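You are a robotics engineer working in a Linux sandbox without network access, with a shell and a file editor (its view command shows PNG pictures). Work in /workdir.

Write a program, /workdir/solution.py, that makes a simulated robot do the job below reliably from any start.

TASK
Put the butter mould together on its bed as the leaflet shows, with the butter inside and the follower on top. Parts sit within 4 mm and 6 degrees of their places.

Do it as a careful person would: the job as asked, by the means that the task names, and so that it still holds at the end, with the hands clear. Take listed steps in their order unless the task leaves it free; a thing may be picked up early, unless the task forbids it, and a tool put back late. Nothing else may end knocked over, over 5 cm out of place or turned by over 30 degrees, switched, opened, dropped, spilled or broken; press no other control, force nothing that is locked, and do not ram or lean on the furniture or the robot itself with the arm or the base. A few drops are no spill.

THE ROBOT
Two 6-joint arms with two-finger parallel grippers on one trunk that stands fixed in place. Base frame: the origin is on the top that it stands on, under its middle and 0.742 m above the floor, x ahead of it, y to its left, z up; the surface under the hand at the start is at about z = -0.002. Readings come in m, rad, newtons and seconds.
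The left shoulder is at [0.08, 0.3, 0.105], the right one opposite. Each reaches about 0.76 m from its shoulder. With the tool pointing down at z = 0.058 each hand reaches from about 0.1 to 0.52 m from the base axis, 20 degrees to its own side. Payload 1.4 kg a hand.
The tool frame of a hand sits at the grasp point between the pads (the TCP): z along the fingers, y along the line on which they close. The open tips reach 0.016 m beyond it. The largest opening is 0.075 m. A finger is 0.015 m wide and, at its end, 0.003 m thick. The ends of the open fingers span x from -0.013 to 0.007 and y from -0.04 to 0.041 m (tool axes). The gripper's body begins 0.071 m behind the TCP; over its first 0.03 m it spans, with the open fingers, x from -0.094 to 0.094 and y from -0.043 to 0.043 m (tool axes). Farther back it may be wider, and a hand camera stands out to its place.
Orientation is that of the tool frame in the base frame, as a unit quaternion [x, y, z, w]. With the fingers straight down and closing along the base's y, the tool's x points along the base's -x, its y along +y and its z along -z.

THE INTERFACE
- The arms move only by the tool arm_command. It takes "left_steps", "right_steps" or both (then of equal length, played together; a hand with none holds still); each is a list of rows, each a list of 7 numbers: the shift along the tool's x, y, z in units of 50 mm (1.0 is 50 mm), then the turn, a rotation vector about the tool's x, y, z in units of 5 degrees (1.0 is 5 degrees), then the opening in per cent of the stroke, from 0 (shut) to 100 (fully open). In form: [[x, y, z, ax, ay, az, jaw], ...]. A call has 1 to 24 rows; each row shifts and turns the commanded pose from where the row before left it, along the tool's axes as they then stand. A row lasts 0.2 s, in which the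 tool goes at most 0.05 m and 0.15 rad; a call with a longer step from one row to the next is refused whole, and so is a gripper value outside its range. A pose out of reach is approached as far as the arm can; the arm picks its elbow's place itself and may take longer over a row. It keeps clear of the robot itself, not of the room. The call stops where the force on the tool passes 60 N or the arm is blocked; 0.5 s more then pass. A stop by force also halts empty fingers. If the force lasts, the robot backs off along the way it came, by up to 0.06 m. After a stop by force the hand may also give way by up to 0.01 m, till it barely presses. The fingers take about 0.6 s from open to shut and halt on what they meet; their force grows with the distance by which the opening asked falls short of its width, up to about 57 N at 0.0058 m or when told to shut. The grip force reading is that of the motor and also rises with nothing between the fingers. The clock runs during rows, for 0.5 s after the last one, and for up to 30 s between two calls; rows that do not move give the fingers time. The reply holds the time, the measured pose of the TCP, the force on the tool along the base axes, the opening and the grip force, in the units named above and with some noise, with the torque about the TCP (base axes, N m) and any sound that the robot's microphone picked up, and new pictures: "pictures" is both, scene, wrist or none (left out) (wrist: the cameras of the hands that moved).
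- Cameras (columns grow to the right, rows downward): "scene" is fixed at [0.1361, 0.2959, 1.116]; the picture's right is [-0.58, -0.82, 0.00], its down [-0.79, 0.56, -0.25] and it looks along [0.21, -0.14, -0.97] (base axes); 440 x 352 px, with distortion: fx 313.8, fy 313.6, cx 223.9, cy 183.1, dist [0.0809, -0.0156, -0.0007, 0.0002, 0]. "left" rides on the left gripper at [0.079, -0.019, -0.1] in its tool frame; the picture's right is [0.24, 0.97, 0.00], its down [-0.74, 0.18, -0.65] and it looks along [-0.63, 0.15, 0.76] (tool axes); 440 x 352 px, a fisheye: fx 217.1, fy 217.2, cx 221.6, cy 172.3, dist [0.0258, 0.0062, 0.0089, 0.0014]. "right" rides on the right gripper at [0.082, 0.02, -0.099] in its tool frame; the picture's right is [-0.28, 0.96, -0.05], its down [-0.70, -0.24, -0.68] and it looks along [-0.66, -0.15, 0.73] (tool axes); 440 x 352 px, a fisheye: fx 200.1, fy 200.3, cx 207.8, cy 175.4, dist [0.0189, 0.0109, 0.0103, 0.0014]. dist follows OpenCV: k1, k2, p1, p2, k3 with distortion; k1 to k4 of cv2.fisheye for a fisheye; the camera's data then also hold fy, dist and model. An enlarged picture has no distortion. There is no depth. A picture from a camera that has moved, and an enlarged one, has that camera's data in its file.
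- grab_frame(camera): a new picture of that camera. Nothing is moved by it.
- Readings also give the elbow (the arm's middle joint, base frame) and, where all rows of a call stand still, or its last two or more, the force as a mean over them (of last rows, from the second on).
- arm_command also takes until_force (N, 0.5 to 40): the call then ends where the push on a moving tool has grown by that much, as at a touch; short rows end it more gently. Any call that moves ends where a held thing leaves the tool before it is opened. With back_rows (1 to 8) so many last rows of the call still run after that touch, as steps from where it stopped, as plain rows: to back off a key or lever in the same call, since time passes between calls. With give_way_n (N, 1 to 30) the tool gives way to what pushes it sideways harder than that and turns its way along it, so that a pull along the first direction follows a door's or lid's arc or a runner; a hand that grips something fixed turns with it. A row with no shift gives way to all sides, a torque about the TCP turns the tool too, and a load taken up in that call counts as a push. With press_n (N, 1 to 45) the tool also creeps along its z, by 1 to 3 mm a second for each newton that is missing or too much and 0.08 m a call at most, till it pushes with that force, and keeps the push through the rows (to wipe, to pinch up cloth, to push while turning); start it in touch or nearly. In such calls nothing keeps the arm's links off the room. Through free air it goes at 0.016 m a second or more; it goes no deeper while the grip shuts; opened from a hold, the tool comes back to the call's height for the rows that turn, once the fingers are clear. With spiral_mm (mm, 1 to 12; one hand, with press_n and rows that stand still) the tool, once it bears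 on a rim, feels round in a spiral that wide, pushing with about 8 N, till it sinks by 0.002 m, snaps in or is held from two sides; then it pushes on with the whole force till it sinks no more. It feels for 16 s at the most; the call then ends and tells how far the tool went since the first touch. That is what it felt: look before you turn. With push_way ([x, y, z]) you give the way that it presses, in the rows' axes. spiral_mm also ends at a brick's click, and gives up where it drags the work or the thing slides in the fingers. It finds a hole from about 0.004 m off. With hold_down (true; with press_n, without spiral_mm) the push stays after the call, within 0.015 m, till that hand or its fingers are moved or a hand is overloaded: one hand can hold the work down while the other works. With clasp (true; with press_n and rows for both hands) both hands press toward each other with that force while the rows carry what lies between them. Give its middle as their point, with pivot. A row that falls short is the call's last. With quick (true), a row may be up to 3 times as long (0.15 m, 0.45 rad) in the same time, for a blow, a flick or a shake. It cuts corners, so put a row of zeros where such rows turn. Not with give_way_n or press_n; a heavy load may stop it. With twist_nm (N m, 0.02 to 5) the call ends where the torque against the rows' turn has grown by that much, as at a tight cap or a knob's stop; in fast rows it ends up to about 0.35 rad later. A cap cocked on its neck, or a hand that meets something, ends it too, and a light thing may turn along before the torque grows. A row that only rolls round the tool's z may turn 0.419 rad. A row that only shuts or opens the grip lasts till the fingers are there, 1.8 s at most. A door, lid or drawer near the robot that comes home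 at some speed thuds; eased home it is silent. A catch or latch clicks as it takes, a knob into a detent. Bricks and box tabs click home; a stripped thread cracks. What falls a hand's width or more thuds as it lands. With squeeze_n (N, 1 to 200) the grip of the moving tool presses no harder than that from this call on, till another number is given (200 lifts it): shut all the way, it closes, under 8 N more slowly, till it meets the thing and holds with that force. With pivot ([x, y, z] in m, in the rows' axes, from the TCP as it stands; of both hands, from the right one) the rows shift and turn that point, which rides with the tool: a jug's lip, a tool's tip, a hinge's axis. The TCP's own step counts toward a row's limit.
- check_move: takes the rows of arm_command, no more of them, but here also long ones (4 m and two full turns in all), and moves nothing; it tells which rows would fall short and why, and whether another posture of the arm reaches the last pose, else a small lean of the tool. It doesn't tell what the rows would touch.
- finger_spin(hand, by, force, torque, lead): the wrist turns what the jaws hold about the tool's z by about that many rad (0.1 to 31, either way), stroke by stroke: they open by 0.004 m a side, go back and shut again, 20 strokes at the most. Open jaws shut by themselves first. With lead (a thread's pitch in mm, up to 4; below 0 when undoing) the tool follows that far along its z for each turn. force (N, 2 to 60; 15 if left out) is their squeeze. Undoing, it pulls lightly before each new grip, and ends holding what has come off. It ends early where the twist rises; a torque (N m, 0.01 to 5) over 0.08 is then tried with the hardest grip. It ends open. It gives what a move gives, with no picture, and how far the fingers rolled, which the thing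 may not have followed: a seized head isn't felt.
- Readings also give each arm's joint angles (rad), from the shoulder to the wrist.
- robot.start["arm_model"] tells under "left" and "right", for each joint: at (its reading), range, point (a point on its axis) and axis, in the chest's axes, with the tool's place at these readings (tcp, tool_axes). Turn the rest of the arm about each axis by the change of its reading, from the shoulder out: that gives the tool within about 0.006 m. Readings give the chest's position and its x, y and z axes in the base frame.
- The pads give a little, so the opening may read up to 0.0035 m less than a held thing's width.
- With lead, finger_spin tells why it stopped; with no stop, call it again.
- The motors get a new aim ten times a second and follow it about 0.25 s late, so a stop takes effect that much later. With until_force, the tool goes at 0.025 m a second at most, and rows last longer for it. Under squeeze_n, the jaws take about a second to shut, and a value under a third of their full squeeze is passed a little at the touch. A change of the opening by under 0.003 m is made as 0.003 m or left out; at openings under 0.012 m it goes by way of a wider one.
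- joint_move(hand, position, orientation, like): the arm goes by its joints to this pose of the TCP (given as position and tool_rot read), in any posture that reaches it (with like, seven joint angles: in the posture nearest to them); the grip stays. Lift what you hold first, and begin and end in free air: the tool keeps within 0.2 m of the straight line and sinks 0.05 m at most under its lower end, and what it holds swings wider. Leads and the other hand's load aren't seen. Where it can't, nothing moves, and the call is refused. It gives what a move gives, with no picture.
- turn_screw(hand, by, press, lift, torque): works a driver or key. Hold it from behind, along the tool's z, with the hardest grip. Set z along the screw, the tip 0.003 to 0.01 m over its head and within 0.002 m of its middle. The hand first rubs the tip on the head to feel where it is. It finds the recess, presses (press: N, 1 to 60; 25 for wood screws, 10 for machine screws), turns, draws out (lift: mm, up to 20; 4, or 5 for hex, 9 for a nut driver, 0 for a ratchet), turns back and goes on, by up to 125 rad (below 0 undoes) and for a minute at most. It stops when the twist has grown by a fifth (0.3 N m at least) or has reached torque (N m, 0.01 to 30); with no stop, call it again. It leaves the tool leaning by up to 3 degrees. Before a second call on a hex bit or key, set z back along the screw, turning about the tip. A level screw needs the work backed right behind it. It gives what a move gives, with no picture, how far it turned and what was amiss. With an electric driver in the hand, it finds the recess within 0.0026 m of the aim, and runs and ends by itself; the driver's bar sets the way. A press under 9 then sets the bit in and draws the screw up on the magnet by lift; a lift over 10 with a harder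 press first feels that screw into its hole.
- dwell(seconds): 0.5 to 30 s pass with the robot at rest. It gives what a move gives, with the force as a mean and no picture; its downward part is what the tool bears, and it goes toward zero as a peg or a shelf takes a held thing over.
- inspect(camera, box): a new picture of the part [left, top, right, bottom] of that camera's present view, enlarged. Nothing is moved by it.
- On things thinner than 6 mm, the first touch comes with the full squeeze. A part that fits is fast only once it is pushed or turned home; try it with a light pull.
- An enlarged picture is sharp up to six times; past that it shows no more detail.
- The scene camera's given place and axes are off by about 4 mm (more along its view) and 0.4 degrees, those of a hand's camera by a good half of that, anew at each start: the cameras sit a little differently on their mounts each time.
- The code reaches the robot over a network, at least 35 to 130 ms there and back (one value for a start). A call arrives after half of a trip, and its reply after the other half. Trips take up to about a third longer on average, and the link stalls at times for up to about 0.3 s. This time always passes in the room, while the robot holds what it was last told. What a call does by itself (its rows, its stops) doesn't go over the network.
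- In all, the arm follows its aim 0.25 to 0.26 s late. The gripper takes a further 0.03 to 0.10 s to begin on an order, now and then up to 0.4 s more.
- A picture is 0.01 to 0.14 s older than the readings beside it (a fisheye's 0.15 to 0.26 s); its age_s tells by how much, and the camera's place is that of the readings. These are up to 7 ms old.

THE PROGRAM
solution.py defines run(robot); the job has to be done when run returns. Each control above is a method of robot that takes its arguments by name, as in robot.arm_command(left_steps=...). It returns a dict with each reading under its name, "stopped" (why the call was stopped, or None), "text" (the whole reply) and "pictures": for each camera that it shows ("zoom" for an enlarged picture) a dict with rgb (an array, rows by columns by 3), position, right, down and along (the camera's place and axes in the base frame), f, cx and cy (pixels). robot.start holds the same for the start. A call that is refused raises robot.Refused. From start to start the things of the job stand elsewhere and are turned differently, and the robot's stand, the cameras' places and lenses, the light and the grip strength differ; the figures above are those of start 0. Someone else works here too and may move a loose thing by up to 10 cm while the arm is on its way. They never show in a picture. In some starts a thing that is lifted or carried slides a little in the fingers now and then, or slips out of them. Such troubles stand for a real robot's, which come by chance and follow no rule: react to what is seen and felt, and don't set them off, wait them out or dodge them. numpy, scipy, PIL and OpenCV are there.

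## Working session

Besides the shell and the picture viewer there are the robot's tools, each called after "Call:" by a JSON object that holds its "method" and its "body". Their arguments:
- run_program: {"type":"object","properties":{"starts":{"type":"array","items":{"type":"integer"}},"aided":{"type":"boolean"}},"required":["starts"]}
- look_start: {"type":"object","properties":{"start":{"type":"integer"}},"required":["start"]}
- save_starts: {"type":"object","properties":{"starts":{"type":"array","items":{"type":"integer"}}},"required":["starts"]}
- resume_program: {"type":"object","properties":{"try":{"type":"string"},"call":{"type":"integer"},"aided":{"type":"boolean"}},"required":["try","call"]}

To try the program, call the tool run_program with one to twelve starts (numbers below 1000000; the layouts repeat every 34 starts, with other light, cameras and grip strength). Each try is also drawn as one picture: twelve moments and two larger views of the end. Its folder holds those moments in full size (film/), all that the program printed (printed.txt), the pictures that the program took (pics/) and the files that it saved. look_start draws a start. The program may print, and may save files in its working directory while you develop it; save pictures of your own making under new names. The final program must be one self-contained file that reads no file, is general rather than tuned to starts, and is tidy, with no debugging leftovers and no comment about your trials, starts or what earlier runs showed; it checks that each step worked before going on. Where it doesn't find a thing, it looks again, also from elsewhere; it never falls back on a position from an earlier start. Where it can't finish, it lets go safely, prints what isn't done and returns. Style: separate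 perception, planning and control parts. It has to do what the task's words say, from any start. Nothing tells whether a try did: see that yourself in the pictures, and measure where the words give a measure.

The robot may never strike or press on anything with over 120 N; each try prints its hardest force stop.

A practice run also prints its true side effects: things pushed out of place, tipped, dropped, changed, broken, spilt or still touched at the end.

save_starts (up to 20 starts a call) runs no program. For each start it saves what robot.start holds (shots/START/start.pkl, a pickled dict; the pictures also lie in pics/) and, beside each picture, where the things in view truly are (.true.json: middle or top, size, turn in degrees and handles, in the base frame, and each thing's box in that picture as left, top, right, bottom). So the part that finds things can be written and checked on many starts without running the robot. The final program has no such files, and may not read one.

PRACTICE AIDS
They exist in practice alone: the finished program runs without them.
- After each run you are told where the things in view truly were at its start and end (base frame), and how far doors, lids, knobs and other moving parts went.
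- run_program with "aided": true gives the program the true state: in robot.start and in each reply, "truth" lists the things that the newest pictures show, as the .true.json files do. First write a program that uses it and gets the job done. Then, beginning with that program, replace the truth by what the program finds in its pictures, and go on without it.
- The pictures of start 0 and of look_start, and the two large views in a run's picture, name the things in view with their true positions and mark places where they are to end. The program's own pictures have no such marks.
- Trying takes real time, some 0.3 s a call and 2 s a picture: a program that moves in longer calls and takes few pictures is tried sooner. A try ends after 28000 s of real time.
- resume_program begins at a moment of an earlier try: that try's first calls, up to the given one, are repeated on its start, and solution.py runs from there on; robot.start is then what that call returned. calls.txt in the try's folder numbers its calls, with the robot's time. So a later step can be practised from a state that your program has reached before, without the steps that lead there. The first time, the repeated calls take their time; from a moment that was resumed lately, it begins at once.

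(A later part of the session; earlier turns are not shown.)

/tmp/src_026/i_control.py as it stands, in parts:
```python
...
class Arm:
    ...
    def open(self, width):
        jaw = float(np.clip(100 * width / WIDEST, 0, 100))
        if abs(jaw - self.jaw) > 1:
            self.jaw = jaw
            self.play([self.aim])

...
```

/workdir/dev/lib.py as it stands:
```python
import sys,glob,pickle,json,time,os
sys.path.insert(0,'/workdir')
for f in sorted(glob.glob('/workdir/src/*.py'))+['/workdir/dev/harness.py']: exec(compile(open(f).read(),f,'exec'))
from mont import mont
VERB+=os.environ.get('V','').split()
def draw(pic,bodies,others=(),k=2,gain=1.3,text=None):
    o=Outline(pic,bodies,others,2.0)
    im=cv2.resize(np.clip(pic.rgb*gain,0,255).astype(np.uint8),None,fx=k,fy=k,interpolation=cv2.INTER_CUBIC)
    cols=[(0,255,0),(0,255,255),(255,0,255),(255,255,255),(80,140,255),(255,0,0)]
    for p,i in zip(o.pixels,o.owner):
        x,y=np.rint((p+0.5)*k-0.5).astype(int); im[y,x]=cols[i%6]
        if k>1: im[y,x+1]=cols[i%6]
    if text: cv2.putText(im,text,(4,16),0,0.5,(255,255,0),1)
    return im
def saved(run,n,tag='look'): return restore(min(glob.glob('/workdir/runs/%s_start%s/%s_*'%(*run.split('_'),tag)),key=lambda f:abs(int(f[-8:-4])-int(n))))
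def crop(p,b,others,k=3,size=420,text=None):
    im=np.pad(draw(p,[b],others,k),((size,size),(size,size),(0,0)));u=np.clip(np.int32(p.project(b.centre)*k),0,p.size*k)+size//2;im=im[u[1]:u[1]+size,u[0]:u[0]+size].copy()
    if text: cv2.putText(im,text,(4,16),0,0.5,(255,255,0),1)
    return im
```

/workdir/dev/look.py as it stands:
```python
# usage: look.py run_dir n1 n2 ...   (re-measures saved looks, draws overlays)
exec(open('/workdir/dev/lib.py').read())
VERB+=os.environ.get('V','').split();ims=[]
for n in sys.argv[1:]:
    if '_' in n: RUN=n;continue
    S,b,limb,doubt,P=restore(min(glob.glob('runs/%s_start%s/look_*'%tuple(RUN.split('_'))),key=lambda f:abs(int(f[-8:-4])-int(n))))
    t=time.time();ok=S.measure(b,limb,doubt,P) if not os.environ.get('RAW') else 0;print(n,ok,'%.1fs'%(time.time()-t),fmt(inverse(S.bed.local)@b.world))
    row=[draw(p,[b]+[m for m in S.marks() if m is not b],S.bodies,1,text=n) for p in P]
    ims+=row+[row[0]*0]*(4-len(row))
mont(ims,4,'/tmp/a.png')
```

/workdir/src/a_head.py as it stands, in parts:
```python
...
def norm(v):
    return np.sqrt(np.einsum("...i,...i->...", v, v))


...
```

View /workdir/runs/027_start353/film.png

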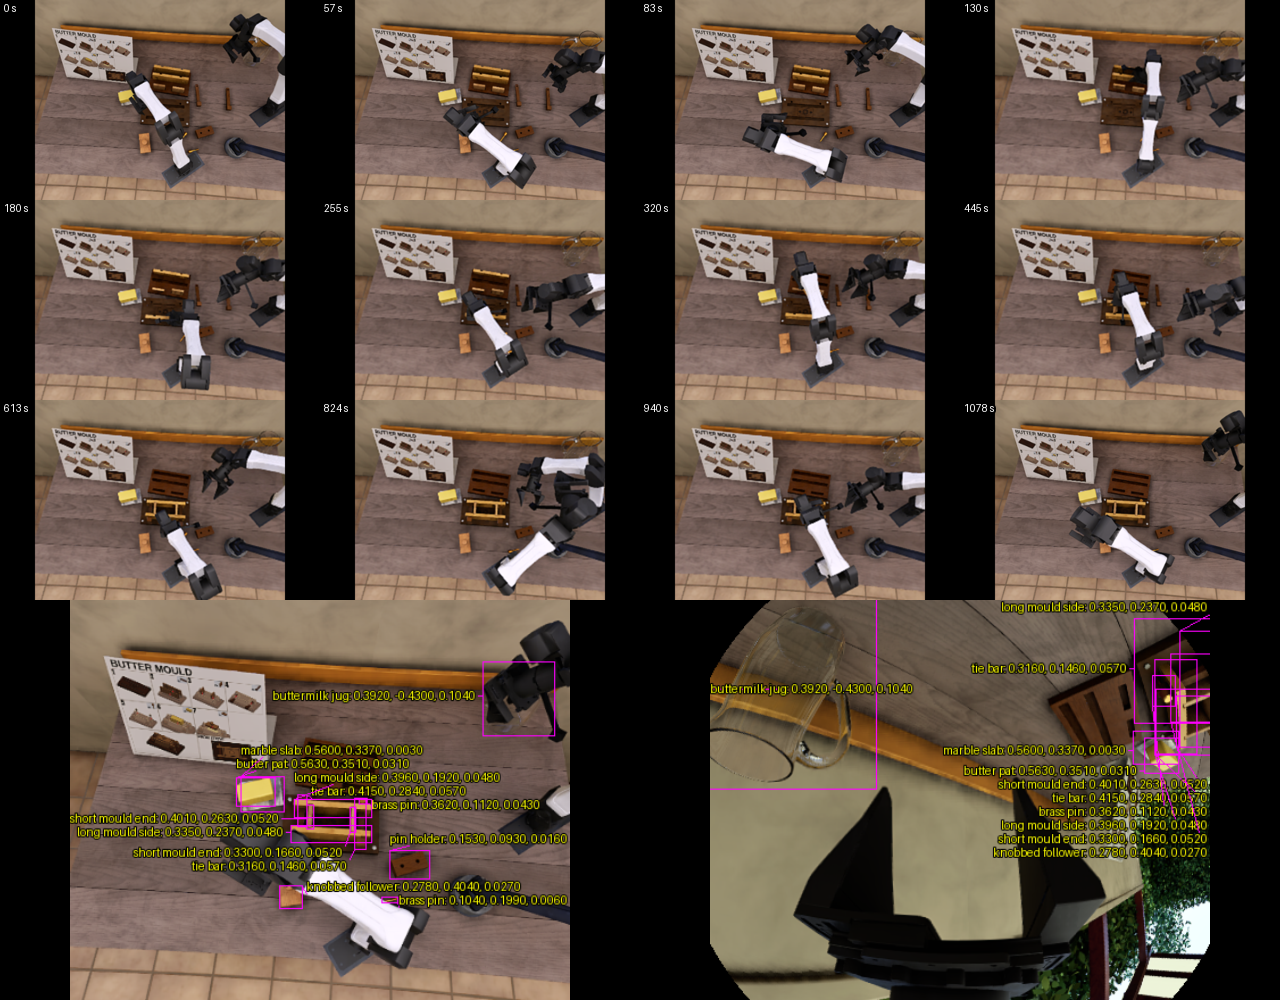

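```bash
cd /workdir && cat > sg.sh <<'EOF'
#!/bin/bash
# sg.sh run_start a b : log segment
r=$1; awk -v a=$2 -v b=$3 '$1>=a && $1<=b' runs/${r%_*}_start${r#*_}/log.txt | grep -vE "^[0-9]+ [0-9]+ (${H:-steer|swept|marks|travel|lookout|route|face})( |$)" | cut -d' ' -f1,3- | cut -c1-${W:-165}
EOF
chmod +x sg.sh; cat dev/tr.py; ./sg.sh 027_349 466 520; ./sg.sh 027_349 612 622; echo; ./sg.sh 027_355 580 600;  ./sg.sh 027_355 622 640; ./sg.sh 027_355 798 812
```

```text
# tr.py 018_343 side 120 140 : truth track (changes only)
import json,sys
r,k,a,b=sys.argv[1:5];T=json.load(open('/workdir/runs/%s_start%s/truth.json'%tuple(r.split('_'))));last=None
for n,t in T:
    if int(a)<=n<=int(b) and t:
        o=[(*[round(v*1000) for v in x['centre']],round(x['yaw']),x['tilt']) for x in t if k in x['name']]
        if o!=last: print(n,o)
        last=o
474 look bar  4 0.07 802 -0.14 1.00 all 0.20 body [4.51 -4.40 0.35 -1.65 -0.78 -1.73] hand [0.06 -0.76 0.64 0.18 0.02 0.12]
474 TROUBLE the bar is not where it was
476 shut 75.00 0.10
478 shut 74.80 0.10
484 look bar  4 0.08 843 -0.12 1.00 all 0.25 body [1.57 -6.63 -0.61 -0.35 -1.00 -0.58] hand [1.13 -0.23 0.31 -0.00 -0.01 -0.35]
488 look bar  4 0.09 796 -0.11 0.68 all 0.28 body [-0.19 -8.31 0.40 -0.36 -3.18 -0.25] hand [-0.62 0.32 -0.24 -0.07 -0.08 -0.17]
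488 LOST bar <64.6 -70.9 -5.2 -0.8 1.4 -133.1>
516 net bar 2.73[-43.24 -168.02 6.95] 2.38[-34.39 -158.56 2.86] 2.13[-42.37 -169.82 3.23] 1.96[-37.57 -163.17 12.08]
516 found bar 2.30
516 muster block 0.63 408
516 muster bar 0.50 369
516 explored []
516 LEG bar left 2.73 <0.0 -2.4 29.6 -122.0 122.0 10.7> <-7.6 -126.3 -5.0 -0.5 -0.9 -130.6> <210.9 149.3 38.5 0.0 0.0 -46.8>
612 look pin  3 0.46 420 0.90 1.00 all 0.52 body [-0.20 0.36 0.15 -2.97 -1.57 -0.71] hand [-1.18 -0.62 0.50 0.14 -0.15 0.10]
614 glide [-0.25 0.25 -0.32 -0.15 0.09 0.03] [-0.09 0.09 -0.11 -0.05 0.03 0.01] [1.00 0.50 0.20]
617 look pin  3 0.46 392 0.93 1.00 all 0.52 body [-0.14 -0.12 0.12 0.01 -0.33 -0.04] hand [1.15 0.41 -0.31 -0.01 0.12 -0.24]
618 TEXT time: 621.9 | left_position: [0.1392, 0.0411, 0.6646] | left_tool_rot: [-0.239, -0.428, 0.661, -0.568] | left_wrist_force: [-0.5, 0.1, -0.2] | left_torque: 
618 TROUBLE a pose was out of reach
620 shut 74.80 0.10
621 glide [3.54 -2.30 -1.52 0.25 0.10 0.06] [2.95 -2.47 -1.39 0.24 0.14 -0.00] [0.20 -0.10 1.70]

580 ease 2 2 [-0.55 -2.59 -3.68 -0.64 0.20 0.01] [-1.51 -2.48 -2.27 -0.43 0.01 0.01] [-0.50 -1.60 -0.90]
583 look bar held 2 0.68 249 0.37 0.84 all 0.56 body [0.02 0.07 0.02 0.23 -0.09 0.03] hand [0.49 0.02 0.17 0.02 -0.06 0.10]
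583 placed bar True [-2.01 -2.69 5.11] 0.52
584 glide [0.32 -1.04 1.30 0.05 -0.01 -0.05] [-0.39 -0.39 -0.23 0.02 -0.01 0.04] [-0.60 -1.90 0.00]
586 look bar held 2 0.76 241 0.43 0.84 all 0.58 body [0.17 -0.04 -0.16 -0.29 -0.18 0.01] hand [1.51 0.91 0.76 -0.05 -0.02 0.09]
587 glide [-0.19 -0.80 -0.10 0.02 -0.08 -0.12] [-0.45 -0.67 -0.27 0.03 -0.03 -0.00] [0.40 -0.90 -0.90]
588 glide [0.74 0.49 0.52 0.36 0.00 0.28] [-0.20 -0.50 -0.09 0.15 -0.03 0.09] [1.60 2.70 -0.60]
590 look bar held 2 0.69 235 0.42 0.84 all 0.56 body [-0.12 -0.02 0.03 -0.06 0.21 0.01] hand [1.86 0.56 0.62 -0.06 -0.04 0.21]
595 glide [1.34 2.23 8.26 0.82 -0.27 -0.04] [-1.25 1.50 4.91 0.44 -0.28 0.16] [-0.60 -3.10 -0.70]
595 TROUBLE the right hand is held up
597 shut 74.90 0.00
599 shut 23.00 55.10
600 glide [-0.40 -0.75 0.46 -0.17 0.04 0.06] [-0.87 -0.80 -1.11 -0.14 0.09 0.01] [0.10 -2.40 -0.20]
622 look bar held 3 0.52 242 0.17 0.83 all 0.57 body [0.12 0.01 -0.34 -0.04 0.04 -0.02] hand [-0.44 -0.14 0.14 -0.05 -0.00 0.07]
622 placed bar True [-0.03 -1.68 -0.15] 0.45
624 glide [-0.41 0.63 -1.98 -0.23 -0.03 -0.01] [-0.28 0.73 -1.27 -0.10 -0.02 0.03] [-0.20 -0.10 -0.60]
627 look bar  3 0.61 518 0.82 1.00 all 0.59 body [0.18 0.59 -2.69 1.31 -1.56 0.13] hand [0.10 0.42 0.21 0.00 -0.02 -0.02]
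627 released bar []
627 LEG bar left 1.64 <-6.4 0.0 20.9 177.3 0.0 31.3> <266.7 -41.1 -5.4 1.0 -1.3 0.0> <421.6 119.3 39.2 -0.0 -0.0 -92.5>
636 look bar  4 0.16 962 0.35 1.00 all 0.42 body [-0.17 -13.38 -1.12 -2.92 -0.79 0.81] hand [-1.30 -0.84 2.17 0.19 -0.27 -0.00]
636 TROUBLE the bar is not where it was
638 shut 74.90 0.10
640 shut 74.90 0.00
798 look pin  3 0.50 335 0.56 1.00 all 0.51 body [6.47 2.00 -0.51 -1.23 3.38 0.17] hand [0.16 1.14 -0.25 -0.18 0.06 -0.09]
800 glide [-0.39 0.90 -0.78 0.26 -0.00 -0.01] [-0.14 0.32 -0.28 0.09 -0.00 -0.00] [0.30 0.30 0.40]
803 look pin  3 0.54 350 0.58 1.00 all 0.52 body [0.31 -0.15 -0.02 0.04 -0.12 0.20] hand [-0.23 0.35 0.01 -0.04 0.02 0.01]
803 follow bar 0.21 110 [-0.20 -0.41 0.53 0.03 1.11 -0.93]
808 glide [1.63 -3.12 -12.57 0.41 -0.50 -0.21] [6.00 -6.00 -8.00 -0.63 -1.50 -0.82] [-1.80 7.70 16.20]
808 TROUBLE the left hand is held up
810 shut 25.00 0.10
811 glide [-0.92 0.54 -1.27 0.33 0.28 -0.26] [-0.57 -0.06 -0.81 0.16 0.14 -0.12] [0.00 -0.60 -0.20]
```

```bash
cd /workdir && export OMP_NUM_THREADS=1 OPENBLAS_NUM_THREADS=1; H=steer W=260 ./sg.sh 027_349 602 624 | grep -vE "marks|look " ; ./sg.sh 027_355 548 581 | grep -E "LEG|BRING|look"; ./sg.sh 027_355 600 622 | grep -E "LEG|BRING"; python dev/tr.py 027_355 bar 560 680; ./sg.sh 027_355 785 798 | grep LEG; python dev/look.py 027_355 583 636 803
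```

```text
605 follow pin 0.45 259 [1.65 14.32 -2.19 -11.36 0.23 -1.92]
605 pushed [-1.92 0.09 0.60 -1.08 1.03 0.27]
605 route pin 7.36 8 8 [[0 34 7]]
605 route pin 6.16 584 20 [[0 41 48] [1 36 7]]
605 route pin 2.17 8 7 [[1 34 7]]
605 LEG pin right 2.17 <7.0 0.0 7.2 -0.0 -130.0 -0.0> <195.5 184.7 6.0 7.2 -80.3 8.5> <304.7 49.5 83.1 0.4 1.5 -61.8>
605 lookout left 4174 -11.75 [-0.99 -0.35 1.10 0.24 0.33 -0.52]
605 travel left [-0.99 -0.35 1.10 0.24 0.33 -0.52]
606 swept left 20 [1.24 2.88 -2.23 -0.42 0.28 -0.42]
608 travel right [1.45 0.80 0.98 1.18 0.51 1.22]
609 swept right 13 [-4.16 2.13 -3.26 -0.36 -0.54 0.51]
614 glide [-0.25 0.25 -0.32 -0.15 0.09 0.03] [-0.09 0.09 -0.11 -0.05 0.03 0.01] [1.00 0.50 0.20]
618 TEXT time: 621.9 | left_position: [0.1392, 0.0411, 0.6646] | left_tool_rot: [-0.239, -0.428, 0.661, -0.568] | left_wrist_force: [-0.5, 0.1, -0.2] | left_torque: [-0.01, 0.03, -0.02] | left_grip_width: 0.0748 | left_finger_force: 0.1 | left_joint angles: [0
618 TROUBLE a pose was out of reach
620 shut 74.80 0.10
621 glide [3.54 -2.30 -1.52 0.25 0.10 0.06] [2.95 -2.47 -1.39 0.24 0.14 -0.00] [0.20 -0.10 1.70]
623 shut 38.80 0.00
624 glide [-2.44 2.71 7.03 1.05 0.64 0.23] [-2.44 2.71 7.03 1.05 0.64 0.23] [0.20 0.50 -1.10]
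624 lookout left 4174 -22.95 [-0.99 -0.35 1.10 0.24 0.33 -0.52]
624 travel left [-0.99 -0.35 1.10 0.24 0.33 -0.52]
550 look bar  4 0.64 688 0.53 0.99 all 0.58 body [0.15 -0.17 -0.19 -0.06 0.04 -0.04] hand [-0.15 0.37 0.19 -0.05 -0.11 0.00]
562 look bar held 4 0.66 410 0.14 0.83 all 0.58 body [0.80 1.21 0.03 1.77 0.15 -0.13] hand [0.50 -0.16 -0.05 0.04 0.05 0.00]
562 BRING False 3.87 <0.1 0.8 18.9 -0.2 -160.1 2.0> <253.4 200.0 -2.4 0.0 0.0 180.0>
569 look bar held 3 0.74 272 0.33 0.84 all 0.59 body [0.14 -0.57 -0.76 -3.28 0.44 -0.12] hand [-1.89 -1.49 1.78 0.11 -0.37 -0.00]
573 look bar held 2 0.68 253 0.35 0.84 all 0.57 body [-0.29 -0.09 0.29 -0.45 0.42 -0.02] hand [0.32 -0.33 0.43 0.06 -0.02 0.02]
602 BRING False 5.11 <-0.1 0.1 19.5 0.8 -160.7 -3.3> <266.6 -40.0 -2.4 0.0 0.0 0.0>
560 [(266, 65, 47, 178, 0), (145, -116, 41, -119, 0)]
563 [(266, 65, 47, 178, 0), (145, -116, 41, -118, 0)]
565 [(266, 65, 47, 178, 0), (167, 31, 71, 20, 11)]
566 [(266, 65, 47, 178, 0), (198, 194, 48, 90, 1)]
567 [(266, 65, 47, 178, 0), (198, 195, 48, 90, 1)]
569 [(266, 65, 47, 178, 0), (198, 194, 48, 90, 1)]
570 [(266, 65, 47, 178, 0), (200, 192, 47, 90, 3)]
571 [(266, 65, 47, 178, 0), (200, 193, 14, 90, 3)]
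574 [(266, 65, 47, 178, 0), (199, 194, 17, 90, 3)]
575 [(266, 65, 47, 178, 0), (199, 191, 11, 90, 4)]
576 [(266, 65, 47, 178, 0), (200, 192, 15, 90, 3)]
577 [(266, 65, 47, 178, 0), (200, 193, 12, 90, 3)]
578 [(266, 65, 47, 178, 0), (200, 192, 7, 90, 3)]
579 [(266, 65, 47, 178, 0), (200, 191, 7, 90, 3)]
580 [(266, 65, 47, 178, 0), (201, 195, 11, 90, 2)]
581 [(266, 65, 47, 178, 0), (201, 195, 13, 90, 2)]
584 [(266, 65, 47, 178, 0), (200, 193, 46, 90, 3)]
587 [(266, 65, 47, 178, 0), (200, 193, 47, 90, 3)]
588 [(266, 65, 47, 178, 0), (200, 191, 14, 90, 3)]
589 [(266, 65, 47, 178, 0), (200, 191, 14, 90, 4)]
591 [(266, 65, 47, 178, 0), (199, 192, 17, 90, 3)]
592 [(266, 65, 47, 178, 0), (200, 193, 16, 90, 3)]
593 [(266, 65, 47, 178, 0), (199, 190, 9, 90, 4)]
594 [(266, 65, 47, 178, 0), (200, 194, 24, 90, 2)]
595 [(266, 65, 47, 178, 0), (199, 190, 8, 90, 4)]
598 [(266, 65, 47, 178, 0), (199, 191, 10, 90, 4)]
600 [(266, 65, 47, 178, 0), (199, 192, 45, 90, 3)]
605 [(266, 65, 47, 178, 0), (384, 40, 135, -48, 31)]
606 [(266, 65, 47, 178, 0), (319, -44, 51, -89, 3)]
610 [(266, 65, 47, 178, 0), (319, -47, 46, -90, 2)]
611 [(266, 65, 47, 178, 0), (318, -48, 14, -90, 2)]
615 [(266, 65, 47, 178, 0), (319, -48, 15, -90, 2)]
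616 [(266, 65, 47, 178, 0), (319, -49, 11, -90, 2)]
617 [(266, 65, 47, 178, 0), (318, -49, 6, -90, 2)]
618 [(266, 65, 47, 178, 0), (319, -48, 6, -90, 2)]
619 [(266, 65, 47, 178, 0), (319, -49, 6, -90, 2)]
623 [(266, 65, 47, 178, 0), (319, -49, 6, -90, 0)]
632 [(266, 65, 47, 178, 0), (258, -61, 6, -90, 0)]
791 LEG pin left 10.97 <9.5 -2.6 -1.9 -113.7 15.0 124.1> <350.5 152.6 1.1 115.8 -13.6 124.0> <180.1 -57.5 6.9 80.0 -61.4 106.3>
583 True 0.3s <93.5 -129.4 -15.3 -0.5 0.0 2.3>
636 False 0.8s <71.7 113.5 -23.5 -2.0 -1.5 -177.5>
803 True 0.6s <-2.3 -81.9 -10.2 -9.1 -82.4 -9.5>
```

View /tmp/a.png

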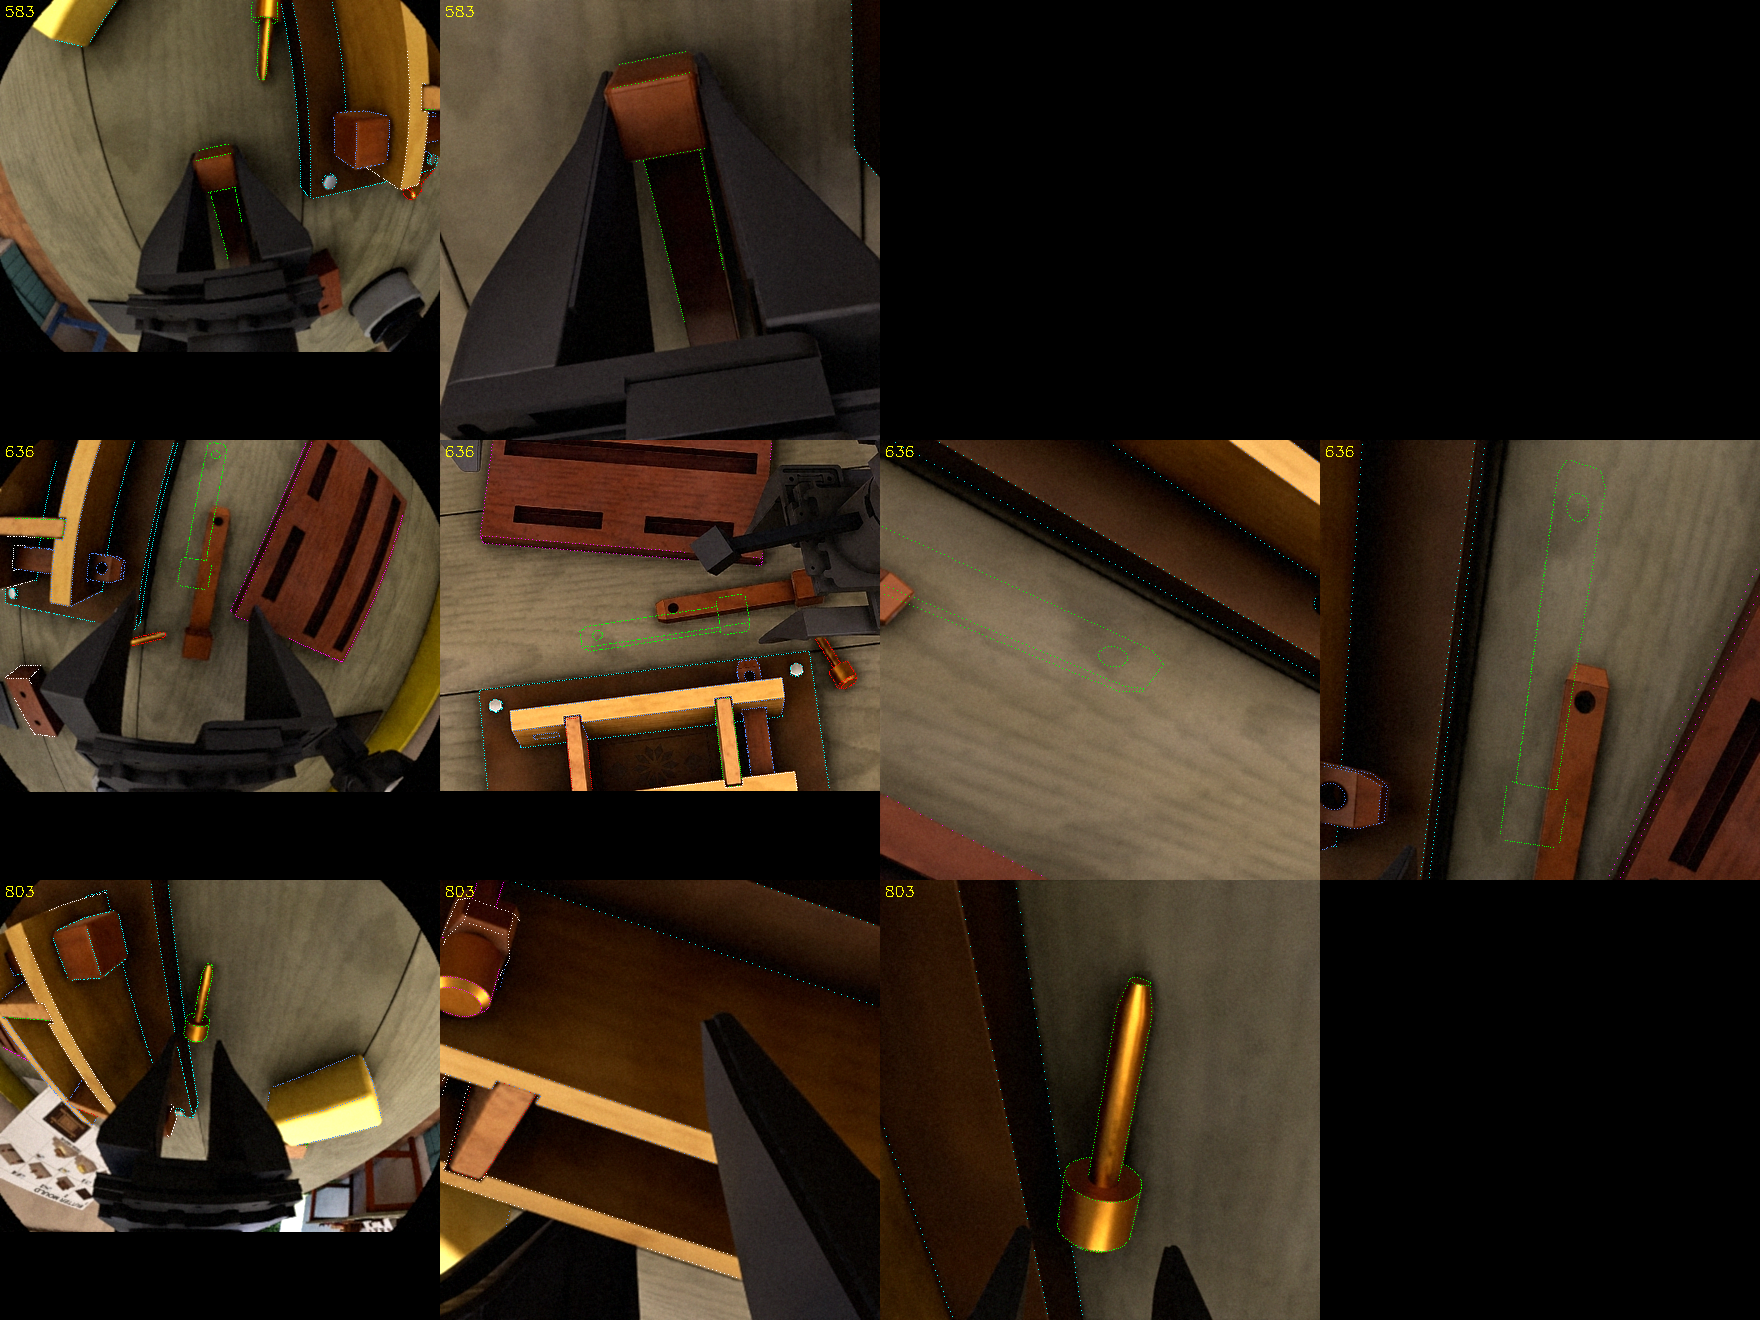

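```bash
cd /workdir && cat src/c_kit.py; python - <<'EOF'
import glob,re,numpy as np
for f in sorted(glob.glob('runs/02[67]*/log.txt')):
    seq=[];first=[];last=[];n=[];cor=[]
    for l in open(f):
        w=l.split()
        if len(w)<3: continue
        if w[2]=='steer': seq.append(np.array(re.findall(r'-?\d+\.\d+',l)[:6],float))
        elif w[2] in('glide','ease','look'):
            if w[2]=='glide' and seq:
                first.append(np.linalg.norm(seq[0][:3]));n.append(len(seq))
                if len(seq)>1: last.append(np.linalg.norm(seq[-1][:3]))
                cor+=[(a[:3]@b[:3],a[:3]@a[:3]) for a,b in zip(seq,seq[1:])]
            seq=[]
    c=np.sum(cor,0);print(f[5:17],'first %.1f last %.1f/%.1f tries %.1f cor %.2f'%(np.median(first),np.median(last),np.percentile(last,90),np.mean(n),c[0]/c[1]))
EOF
```

```text
class Kit:
    """The mould's parts at one scale, and where they belong on the bed and in the holder.

    The bed's frame has its origin in the middle of the mould's floor, x along the grooves and
    y toward the pin holes. A part's origin is in the middle of its underside; a bar's lies under
    its head, with x toward the tip, and a pin's in its head, with z away from the tip.
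    """

    MASSES = dict(side=0.14, end=0.03, bar=0.03, pin=0.05, butter=0.22, follower=0.08, block=0.08)

    def __init__(self, scale):
        self.scale, self.mm = scale, scale * MM
        spacings = dict(bed=2, holder=3, side=1.5, end=1.5, bar=1, pin=0.7, butter=2, follower=1.5, block=2)
        self.shapes = {kind: getattr(self, kind)(Shape(scale, spacing)) for kind, spacing in spacings.items()}

    def at(self, x=0.0, y=0.0, z=0.0, degrees=0.0):
        return shift(x * self.mm, y * self.mm, z * self.mm) @ turn(z=degrees * DEG)

    def body(self, kind, local=None, parent=None):
        return Body(kind, self.shapes[kind], local, parent)

    @staticmethod
    def bed(shape):
        plate = [about(0, 269.6), (-75, 80), (-22, 0)]
        shape.box(plate, WALNUT, [[about(0, 211.6), about(y, 17.2), (-8, 1)] for y in (-37, 37)])
        bolts = list(itertools.product((-122, 122), (-60, 65)))
        for x, y in bolts:
            shape.solid([(x + 5.6 * np.sin(a), y + 5.6 * np.cos(a), z)
                         for a in np.arange(6) * np.pi / 3 for z in (0, 4)], WHITE)
        for x in (-82, 82):
            shape.hole(x, 55, 0, 5.25)
        return shape.finish(plate, *[[about(x, 12), about(y, 12), (0, 4)] for x, y in bolts])

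    @staticmethod
    def holder(shape):
        plate = [about(0, 236), about(0, 156), (0, 18)]
        shape.box(plate, TEAK)
        return shape.finish(plate)

    @staticmethod
    def side(shape):
        board = [about(0, 210), about(0, 16), (0, 66)]
        mortises = [[about(x, 19.8), (-9, 9), (29.6, 44)] for x in (-82, 82)]
        dados = [[about(x, 13.4), (2, 9), (-1, 67)] for x in (-58, 58)]
        shape.box(board, MAPLE, mortises + dados)
        return shape.finish(board)

    @staticmethod
    def end(shape):
        board = [about(0, 68.4), about(0, 12), (0, 58)]
        shape.rounded_box(board, 1.3, MAPLE)
        return shape.finish(board)

    @staticmethod
    def bar(shape):
        head, shaft = [about(0, 24), about(0, 26), (0, 24)], [(12, 121), about(0, 17.9), (0, 12)]
        shape.rounded_box(head, 2.0, TEAK)
        shape.solid(list(itertools.product(*shaft)) + list(itertools.product([127], about(0, 12.4), (2.4, 9.6))), TEAK)
        shape.hole(113, 0, 12, 4.1)
        return shape.finish(head, [(12, 127), about(0, 18), (0, 12)])

    @staticmethod
    def pin(shape):
        shape.turned([(-8, 9), (6, 9), (8, 7)], BRASS, rings=[0, 1, 2])
        shape.turned([(-52, 2), (-46, 3.5), (-8, 3.5)], BRASS, rings=[0])
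        return shape.finish([about(0, 17), about(0, 17), (-8, 8)], [about(0, 7), about(0, 7), (-52, -8)])

    @staticmethod
    def butter(shape):
        pat = [about(0, 98), about(0, 53), (0, 46)]
        shape.rounded_box(pat, 5.0, BUTTER)
        return shape.finish(pat)

    @staticmethod
    def follower(shape):
        plate = [about(0, 100.8), about(0, 55.8), (0, 18)]
        shape.rounded_box(plate, 2.0, BEECH)
        shape.turned([(18, 10.5), (41, 10.5)], BEECH)
        shape.turned([(41, 13), (43, 15), (51, 15), (53, 13)], BEECH, rings=[1, 2])
        return shape.finish(plate, [about(0, 28), about(0, 28), (18, 53)])

    @staticmethod
    def block(shape):
        block = [about(0, 90), about(0, 44), about(0, 32)]
        shape.box(block, TEAK)
        return shape.finish(block)

    def in_holder(self):
        return [("side", self.at(0, 6, 5)), ("side", self.at(0, 56, 5)),
                ("end", self.at(-55, -56, 5)), ("end", self.at(55, -56, 5))]

    def seats(self):
        """Where the parts belong on the bed, in the leaflet's order."""
        return dict(side=[self.at(0, -37, -8), self.at(0, 37, -8, 180)],
                    end=[self.at(x, 0, 0, 90) for x in (-58, 58)],
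                    bar=[self.at(x, -57.5, 21.6, 90) for x in (-82, 82)],
                    pin=[self.at(x, 55.3, 41.6) for x in (-82, 82)],
                    butter=[self.at()], follower=[self.at(z=46)])

    def flips(self, kind):
        """The four half turns, none included, that leave a part's bounding box as it is."""
        middle = shift(*self.shapes[kind].centre)
        return middle @ np.array([turn(*np.pi * axis) for axis in np.eye(4, 3)[::-1]]) @ inverse(middle)

    def symmetries(self, kind):
        if kind == "pin":
            return np.array([turn(z=k * np.pi / 12) for k in range(24)])
        return self.flips(kind)[:dict(side=1, bar=1, block=1, follower=2).get(kind, 4)]

    def lying(self, kind, x=0.0, y=0.0):
        """A thing turned by so many degrees about its x axis and then the y axis, resting on a level top."""
        turned, shape = turn(y=y * DEG) @ turn(x=x * DEG), self.shapes[kind]
        return shift(*-apply(turned, shape.centre)[:2], -apply(turned, shape.corners)[:, 2].min()) @ turned

    def rests(self, kind, fallen=False):
        """The ways in which a thing is laid out, the usual one first, and those in which it may land."""
        laid = dict(pin=[(0, -82.5), (180, 0), (0, -110), (0, -62)], block=[(0, 0), (90, 0), (0, 90)]).get(kind, [(0, 0)])
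        landed = dict(side=[(90, 0), (-90, 0)], end=[(90, 0), (0, 90)], bar=[(90, 2), (-90, 2), (180, 6)],
                      butter=[(90, 0), (0, 90)], follower=[(90, 0), (111, 0), (180, 0)]).get(kind, [])
        return [self.lying(kind, *degrees) for degrees in laid + landed * fallen]


def leaflet(scale, foot):
    """A card that leans back, toward the y of its foot's pose, with the room for its prop behind it."""
    shape = Shape(scale, 6)
    shape.box([about(0, 420), (0, 2), (0, 306)], WHITE)
    return Body("leaflet", shape.finish([about(0, 424), (0, 110), (0, 308)]), foot @ turn(x=-30 * DEG))


def robot_shape(*boxes):
    shape = Shape()
    for spans in boxes:
        shape.box(spans, ROBOT, edges=False)
    return shape.finish(*boxes)


class Figure:
    """The bulk of one arm: solids that hide things from a camera, and balls that keep it off them."""

    FINGER = np.array([(16, -3, 7, 3), (-15, -29, 10, 7.5), (-37, -49, 12, 17), (-48, -66, 13, 22),
                       (-54, -90, 13, 24), (-71, -92, 13, 24)], float)     # z, least x, most x, thickness
    FINGER_EDGES = np.array([[(-1.4, -0.05, 15.8), (-5, -0.3, 13), (-16.1, -0.35, 0), (-33.9, 0.8, -20), (-48.9, 1.8, -37)],
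                             [(6.2, 0.3, 15.9), (8.5, 2.0, 12), (7.7, 4.55, 0), (8.3, 7.1, -15), (8.1, 13.8, -30)]])
    PALM = robot_shape([(-100, 12), (-45, 45), (-92, -62)], [(-75, -13), (-31, 31), (-200, -92)])
    LINKS = [robot_shape([(-33, 33), (-38, 38), (-35, 295)]),
             robot_shape([(-92, -28), (-32, 32), (0, 280)], [(-92, 38), (-48, 48), (-38, 75)]),
             robot_shape([(-92, 36), (-38, 38), (-112, 35)])]
    CAMERA = robot_shape([(-16, 16), (-16, 16), (-20, 14)])

    def __init__(self, hand, mount):
        self.kin, self.mount = Kinematics(hand), mount
        self.fingers = {sign: self.finger(sign) for sign in (-1, 1)}
        self.gloves = {sign: self.glove(sign) for sign in (-1, 1)}
        self.stalk = Shape()
        ends = np.array([(-20, 0, -120), mount[:3, 3] / MM - (0, 0, 5)])
        self.stalk.solid([end + (0, y, z) for end in ends for y in (-7, 7) for z in (-7, 7)], ROBOT, False)
        self.stalk.finish()

    @classmethod
    def finger(cls, sign):
        """The part of a finger by whose outline its own camera finds its place."""
        shape, edges = Shape(1.0, 1.0), cls.FINGER_EDGES * (1, sign, 1)
        shape.line(*edges[:, 0])
        for i in range(edges.shape[1] - 1):
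            inner, outer = edges[:, i:i + 2]
            shape.solid([*inner, *outer, *(outer * (1, 0.1, 1))], ROBOT, False)
            shape.line(*inner)
            shape.line(*outer)
        return shape.finish()

    @classmethod
    def glove(cls, sign):
        shape = Shape()
        for upper, lower in zip(cls.FINGER, cls.FINGER[1:]):
            shape.solid([(x, sign * y, z + 0.5) for z, x0, x1, thick in (upper, lower)
                         for x in (x0 - 1, x1) for y in (-0.4, thick + 0.5)], ROBOT, False)
        return shape.finish()

    def link_poses(self, q):
        q = np.asarray(q, float)
        points = self.kin.chain(q)[0]
        out = np.zeros(q.shape[:-1] + (3, 4, 4))
        out[..., :3, :3] = axis_turns(2, q[..., :1]) @ axis_turns(1, np.cumsum(q[..., 1:4], -1))
        out[..., :3, 3], out[..., 3, 3] = points[..., [0, 1, 3], :], 1
        return out

    def hand_balls(self, opening):
        """Centres (tool frame) and radii of balls that cover the hand, with some room to spare."""
        balls = []
        for z in (14.5, 10, 4, -4, -14, -26, -38, -50, -62):
            x0, x1, thick = (np.interp(-z, -self.FINGER[:, 0], self.FINGER[:, i]) for i in (1, 2, 3))
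            r = thick / 2
            for x in np.linspace(x0 + r, x1 - r, int((x1 - x0) / max(thick, 9)) + 1):
                balls += [(x, sign * (opening / MM / 2 + r), z, r + (15 - z) * 0.07) for sign in (-1, 1)]
        balls += [(x, y, -80, 22) for x in (-84, -44, -4) for y in (-29, 0, 29)]
        balls += [(-50, 0, -112, 45), (-44, 0, -140, 40), (-44, 0, -170, 45)]
        camera = self.mount[:3, 3] / MM
        balls += [(*camera, 25), (*(0.65 * camera + (-7, 0, -45)), 14), (*(0.35 * camera + (-13, 0, -80)), 14)]
        return np.array(balls) * MM

    def arm_balls(self, q):
        """Centres (world) and radii of balls that cover upper arm, forearm and wrist."""
        local = np.array([(0, 0, 70, 45), (0, 0, 135, 42), (0, 0, 200, 42), (1, 0, 0, 58), (1, -55, 40, 55),
                          (1, -60, 110, 42), (1, -60, 175, 42), (2, 0, -74, 50), (2, -55, -55, 48), (2, -60, 0, 50)])
        poses = self.link_poses(q)[..., local[:, 0], :3, :]
        centres = poses[..., 3] + (poses[..., 0] * local[:, 1:2] + poses[..., 2] * local[:, 2:3]) * MM
        return centres, local[:, 3] * MM


def robot_stand():
    """The arms' feet and the mast between them."""
    foot = robot_shape([(-39, 39), (-102, 102), (-10, 20)], *[[(-x, x), (-y, y), (0, 75)] for x, y in ((37, 20), (30, 30), (20, 37))],
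                       *[[(-x, x + 12), (-y, y), (72, 138)] for x, y in ((40, 28), (30, 40), (18, 48))])
    mast = robot_shape(*[[(-x, x), (-y, y), (-10, 70)] for x, y in ((50, 18), (38, 38), (18, 50))], [(-40, 28), (-28, 28), (0, 130)])
    pole = robot_shape([(-22, 22), (-22, 22), (0, 750)])
    return [Body("robot", foot, shift(*Kinematics(hand).foot)) for hand in HANDS] + [
        Body("robot", mast), Body("robot", pole, shift(z=0.08) @ turn(y=-16 * DEG))]
026_start354 first 1.5 last 0.8/1.8 tries 1.4 cor 0.34
026_start357 first 1.1 last 0.8/1.5 tries 1.4 cor -0.08
027_start349 first 1.4 last 1.1/3.6 tries 1.8 cor -0.37
027_start351 first 1.2 last 0.9/1.4 tries 1.4 cor 0.06
027_start352 first 1.3 last 0.9/2.0 tries 1.6 cor -0.23
027_start353 first 1.2 last 0.9/5.1 tries 1.5 cor 0.37
027_start355 first 1.3 last 0.8/3.4 tries 1.5 cor 0.49
027_start356 first 1.4 last 1.1/2.6 tries 1.8 cor 0.37
027_start358 first 1.4 last 0.9/2.3 tries 1.7 cor 0.41
027_start359 first 1.1 last 1.1/1.9 tries 1.4 cor 0.38
```

```bash
cd /workdir && H="swept|marks|lookout|route|face|glide|look" W=120 ./sg.sh 027_355 563 596; python - <<'EOF'
import re,numpy as np
L=open('runs/027_start349/log.txt').read().split('\n');k=0;tr=''
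for i,l in enumerate(L):
    if ' travel ' in l: tr=l
    if ' glide ' in l and all(' steer ' in L[i-j] for j in range(1,6)):
        k+=1
        if k in(1,3,5): print(tr);print('\n'.join(x[:100] for x in L[i-5:i]))
print(k)
EOF
```

```text
564 travel right [1.38 1.04 0.64 1.37 0.34 -1.77]
570 steer [0.25 -0.05 -0.50 0.10 0.04 -0.11] [0.09 -0.02 -0.17 0.03 0.02 -0.04]
571 steer [-0.70 -0.64 0.58 0.18 -0.10 0.02] [-0.16 -0.24 0.03 0.09 -0.02 -0.03]
574 steer [-0.14 -1.46 -2.06 -0.18 -0.02 -0.04] [-0.25 -1.29 -1.45 -0.03 -0.03 -0.06]
575 steer [-0.14 1.54 3.84 0.39 -0.13 0.04] [-0.39 0.25 2.39 0.36 -0.17 -0.02]
576 steer [0.16 -0.06 -0.16 0.05 0.21 -0.01] [-0.33 0.23 2.34 0.38 -0.09 -0.03]
577 steer [-1.24 -0.78 -1.47 -0.42 -0.14 0.04] [-1.07 -0.23 1.47 0.13 -0.18 -0.00]
577 ease 1 2 [-1.24 -0.78 -1.47 -0.42 -0.14 0.04] [-1.07 -0.23 1.47 0.13 -0.18 -0.00] [0.70 1.40 1.20]
578 steer [1.05 -0.39 0.02 0.07 -0.02 -0.12] [-0.70 -0.37 1.48 0.16 -0.18 -0.05]
579 steer [-0.65 1.21 -0.18 0.15 -0.02 0.12] [-0.96 0.11 1.41 0.22 -0.19 0.00]
580 steer [-0.55 -2.59 -3.68 -0.64 0.20 0.01] [-1.51 -2.48 -2.27 -0.43 0.01 0.01]
580 ease 2 2 [-0.55 -2.59 -3.68 -0.64 0.20 0.01] [-1.51 -2.48 -2.27 -0.43 0.01 0.01] [-0.50 -1.60 -0.90]
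581 steer [-1.00 0.20 -1.60 -0.02 -0.00 0.11] [-0.54 0.11 -0.87 -0.01 -0.00 0.06]
583 placed bar True [-2.01 -2.69 5.11] 0.52
584 steer [0.32 -1.04 1.30 0.05 -0.01 -0.05] [-0.39 -0.39 -0.23 0.02 -0.01 0.04]
587 steer [-0.19 -0.80 -0.10 0.02 -0.08 -0.12] [-0.45 -0.67 -0.27 0.03 -0.03 -0.00]
588 steer [0.74 0.49 0.52 0.36 0.00 0.28] [-0.20 -0.50 -0.09 0.15 -0.03 0.09]
591 steer [-1.36 0.73 -0.64 -0.15 -0.28 0.28] [-0.85 -0.15 -0.40 0.08 -0.16 0.23]
592 steer [0.24 -0.97 -0.74 -0.35 0.06 0.02] [-0.76 -0.50 -0.66 -0.04 -0.14 0.23]
593 steer [0.14 1.43 6.56 0.48 -0.04 -0.09] [-0.62 0.94 5.90 0.44 -0.19 0.14]
594 steer [-1.96 -1.67 -9.24 -0.82 0.17 0.06] [-2.58 -0.73 -3.35 -0.38 -0.01 0.20]
595 steer [1.34 2.23 8.26 0.82 -0.27 -0.04] [-1.25 1.50 4.91 0.44 -0.28 0.16]
595 TROUBLE the right hand is held up
596 steer [-0.90 -0.20 -2.30 -0.39 -0.06 0.08] [-0.64 -0.14 -1.63 -0.28 -0.05 0.05]
332 716 travel left [-0.77 0.66 1.04 1.42 -0.18 -1.52]
344 729 steer [0.74 -1.93 3.57 -0.41 -0.37 0.18] [0.90 -2.72 4.10 -0.46 -0.48 0.00]
345 730 steer [-0.96 1.67 -2.43 0.39 0.20 -0.21] [0.04 -1.24 1.94 -0.11 -0.30 -0.18]
346 731 steer [0.94 -1.83 2.37 -0.10 0.12 0.12] [0.88 -2.89 4.06 -0.20 -0.19 -0.08]
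347 732 steer [-1.16 1.47 -3.43 0.48 0.23 0.05] [-0.28 -1.42 0.63 0.29 0.04 -0.02]
348 732 steer [0.34 -0.63 1.97 -0.43 -0.26 -0.03] [-0.08 -1.80 1.80 0.03 -0.12 -0.04]
687 1329 travel left [-0.57 -0.19 2.29 1.28 0.12 0.82]
700 1347 steer [1.21 -0.70 -1.12 -0.20 -0.21 -0.20] [0.28 -0.71 -0.84 -0.06 -0.18 -0.04]
701 1348 steer [1.21 -0.70 -1.12 -0.20 -0.21 -0.20] [0.90 -1.07 -1.42 -0.17 -0.28 -0.14]
702 1348 steer [1.21 -0.70 -1.12 -0.20 -0.21 -0.20] [1.52 -1.42 -1.99 -0.27 -0.39 -0.24]
703 1349 steer [1.21 -0.70 -1.12 -0.20 -0.21 -0.20] [2.14 -1.78 -2.56 -0.37 -0.50 -0.34]
704 1350 steer [0.71 -0.80 -1.02 -0.07 -0.29 0.11] [2.44 -2.12 -2.99 -0.40 -0.62 -0.29]
841 1592 travel left [-0.49 0.99 0.66 1.41 -0.49 1.47]
851 1601 steer [0.12 -2.06 0.54 0.05 -0.06 -0.09] [1.86 -3.52 4.14 -0.29 -0.85 0.02]
852 1601 steer [-0.08 0.84 -1.46 0.11 -0.00 0.03] [1.82 -3.11 3.43 -0.23 -0.85 0.03]
853 1602 steer [-0.68 0.54 -2.26 0.01 0.21 -0.10] [1.36 -2.73 1.86 -0.23 -0.70 -0.04]
854 1603 steer [-0.58 0.04 -2.26 0.07 0.12 -0.11] [0.97 -2.70 0.35 -0.18 -0.62 -0.11]
855 1603 steer [1.52 -0.76 4.44 -0.30 -0.30 0.17] [2.49 -3.46 4.78 -0.48 -0.92 0.06]
5
```

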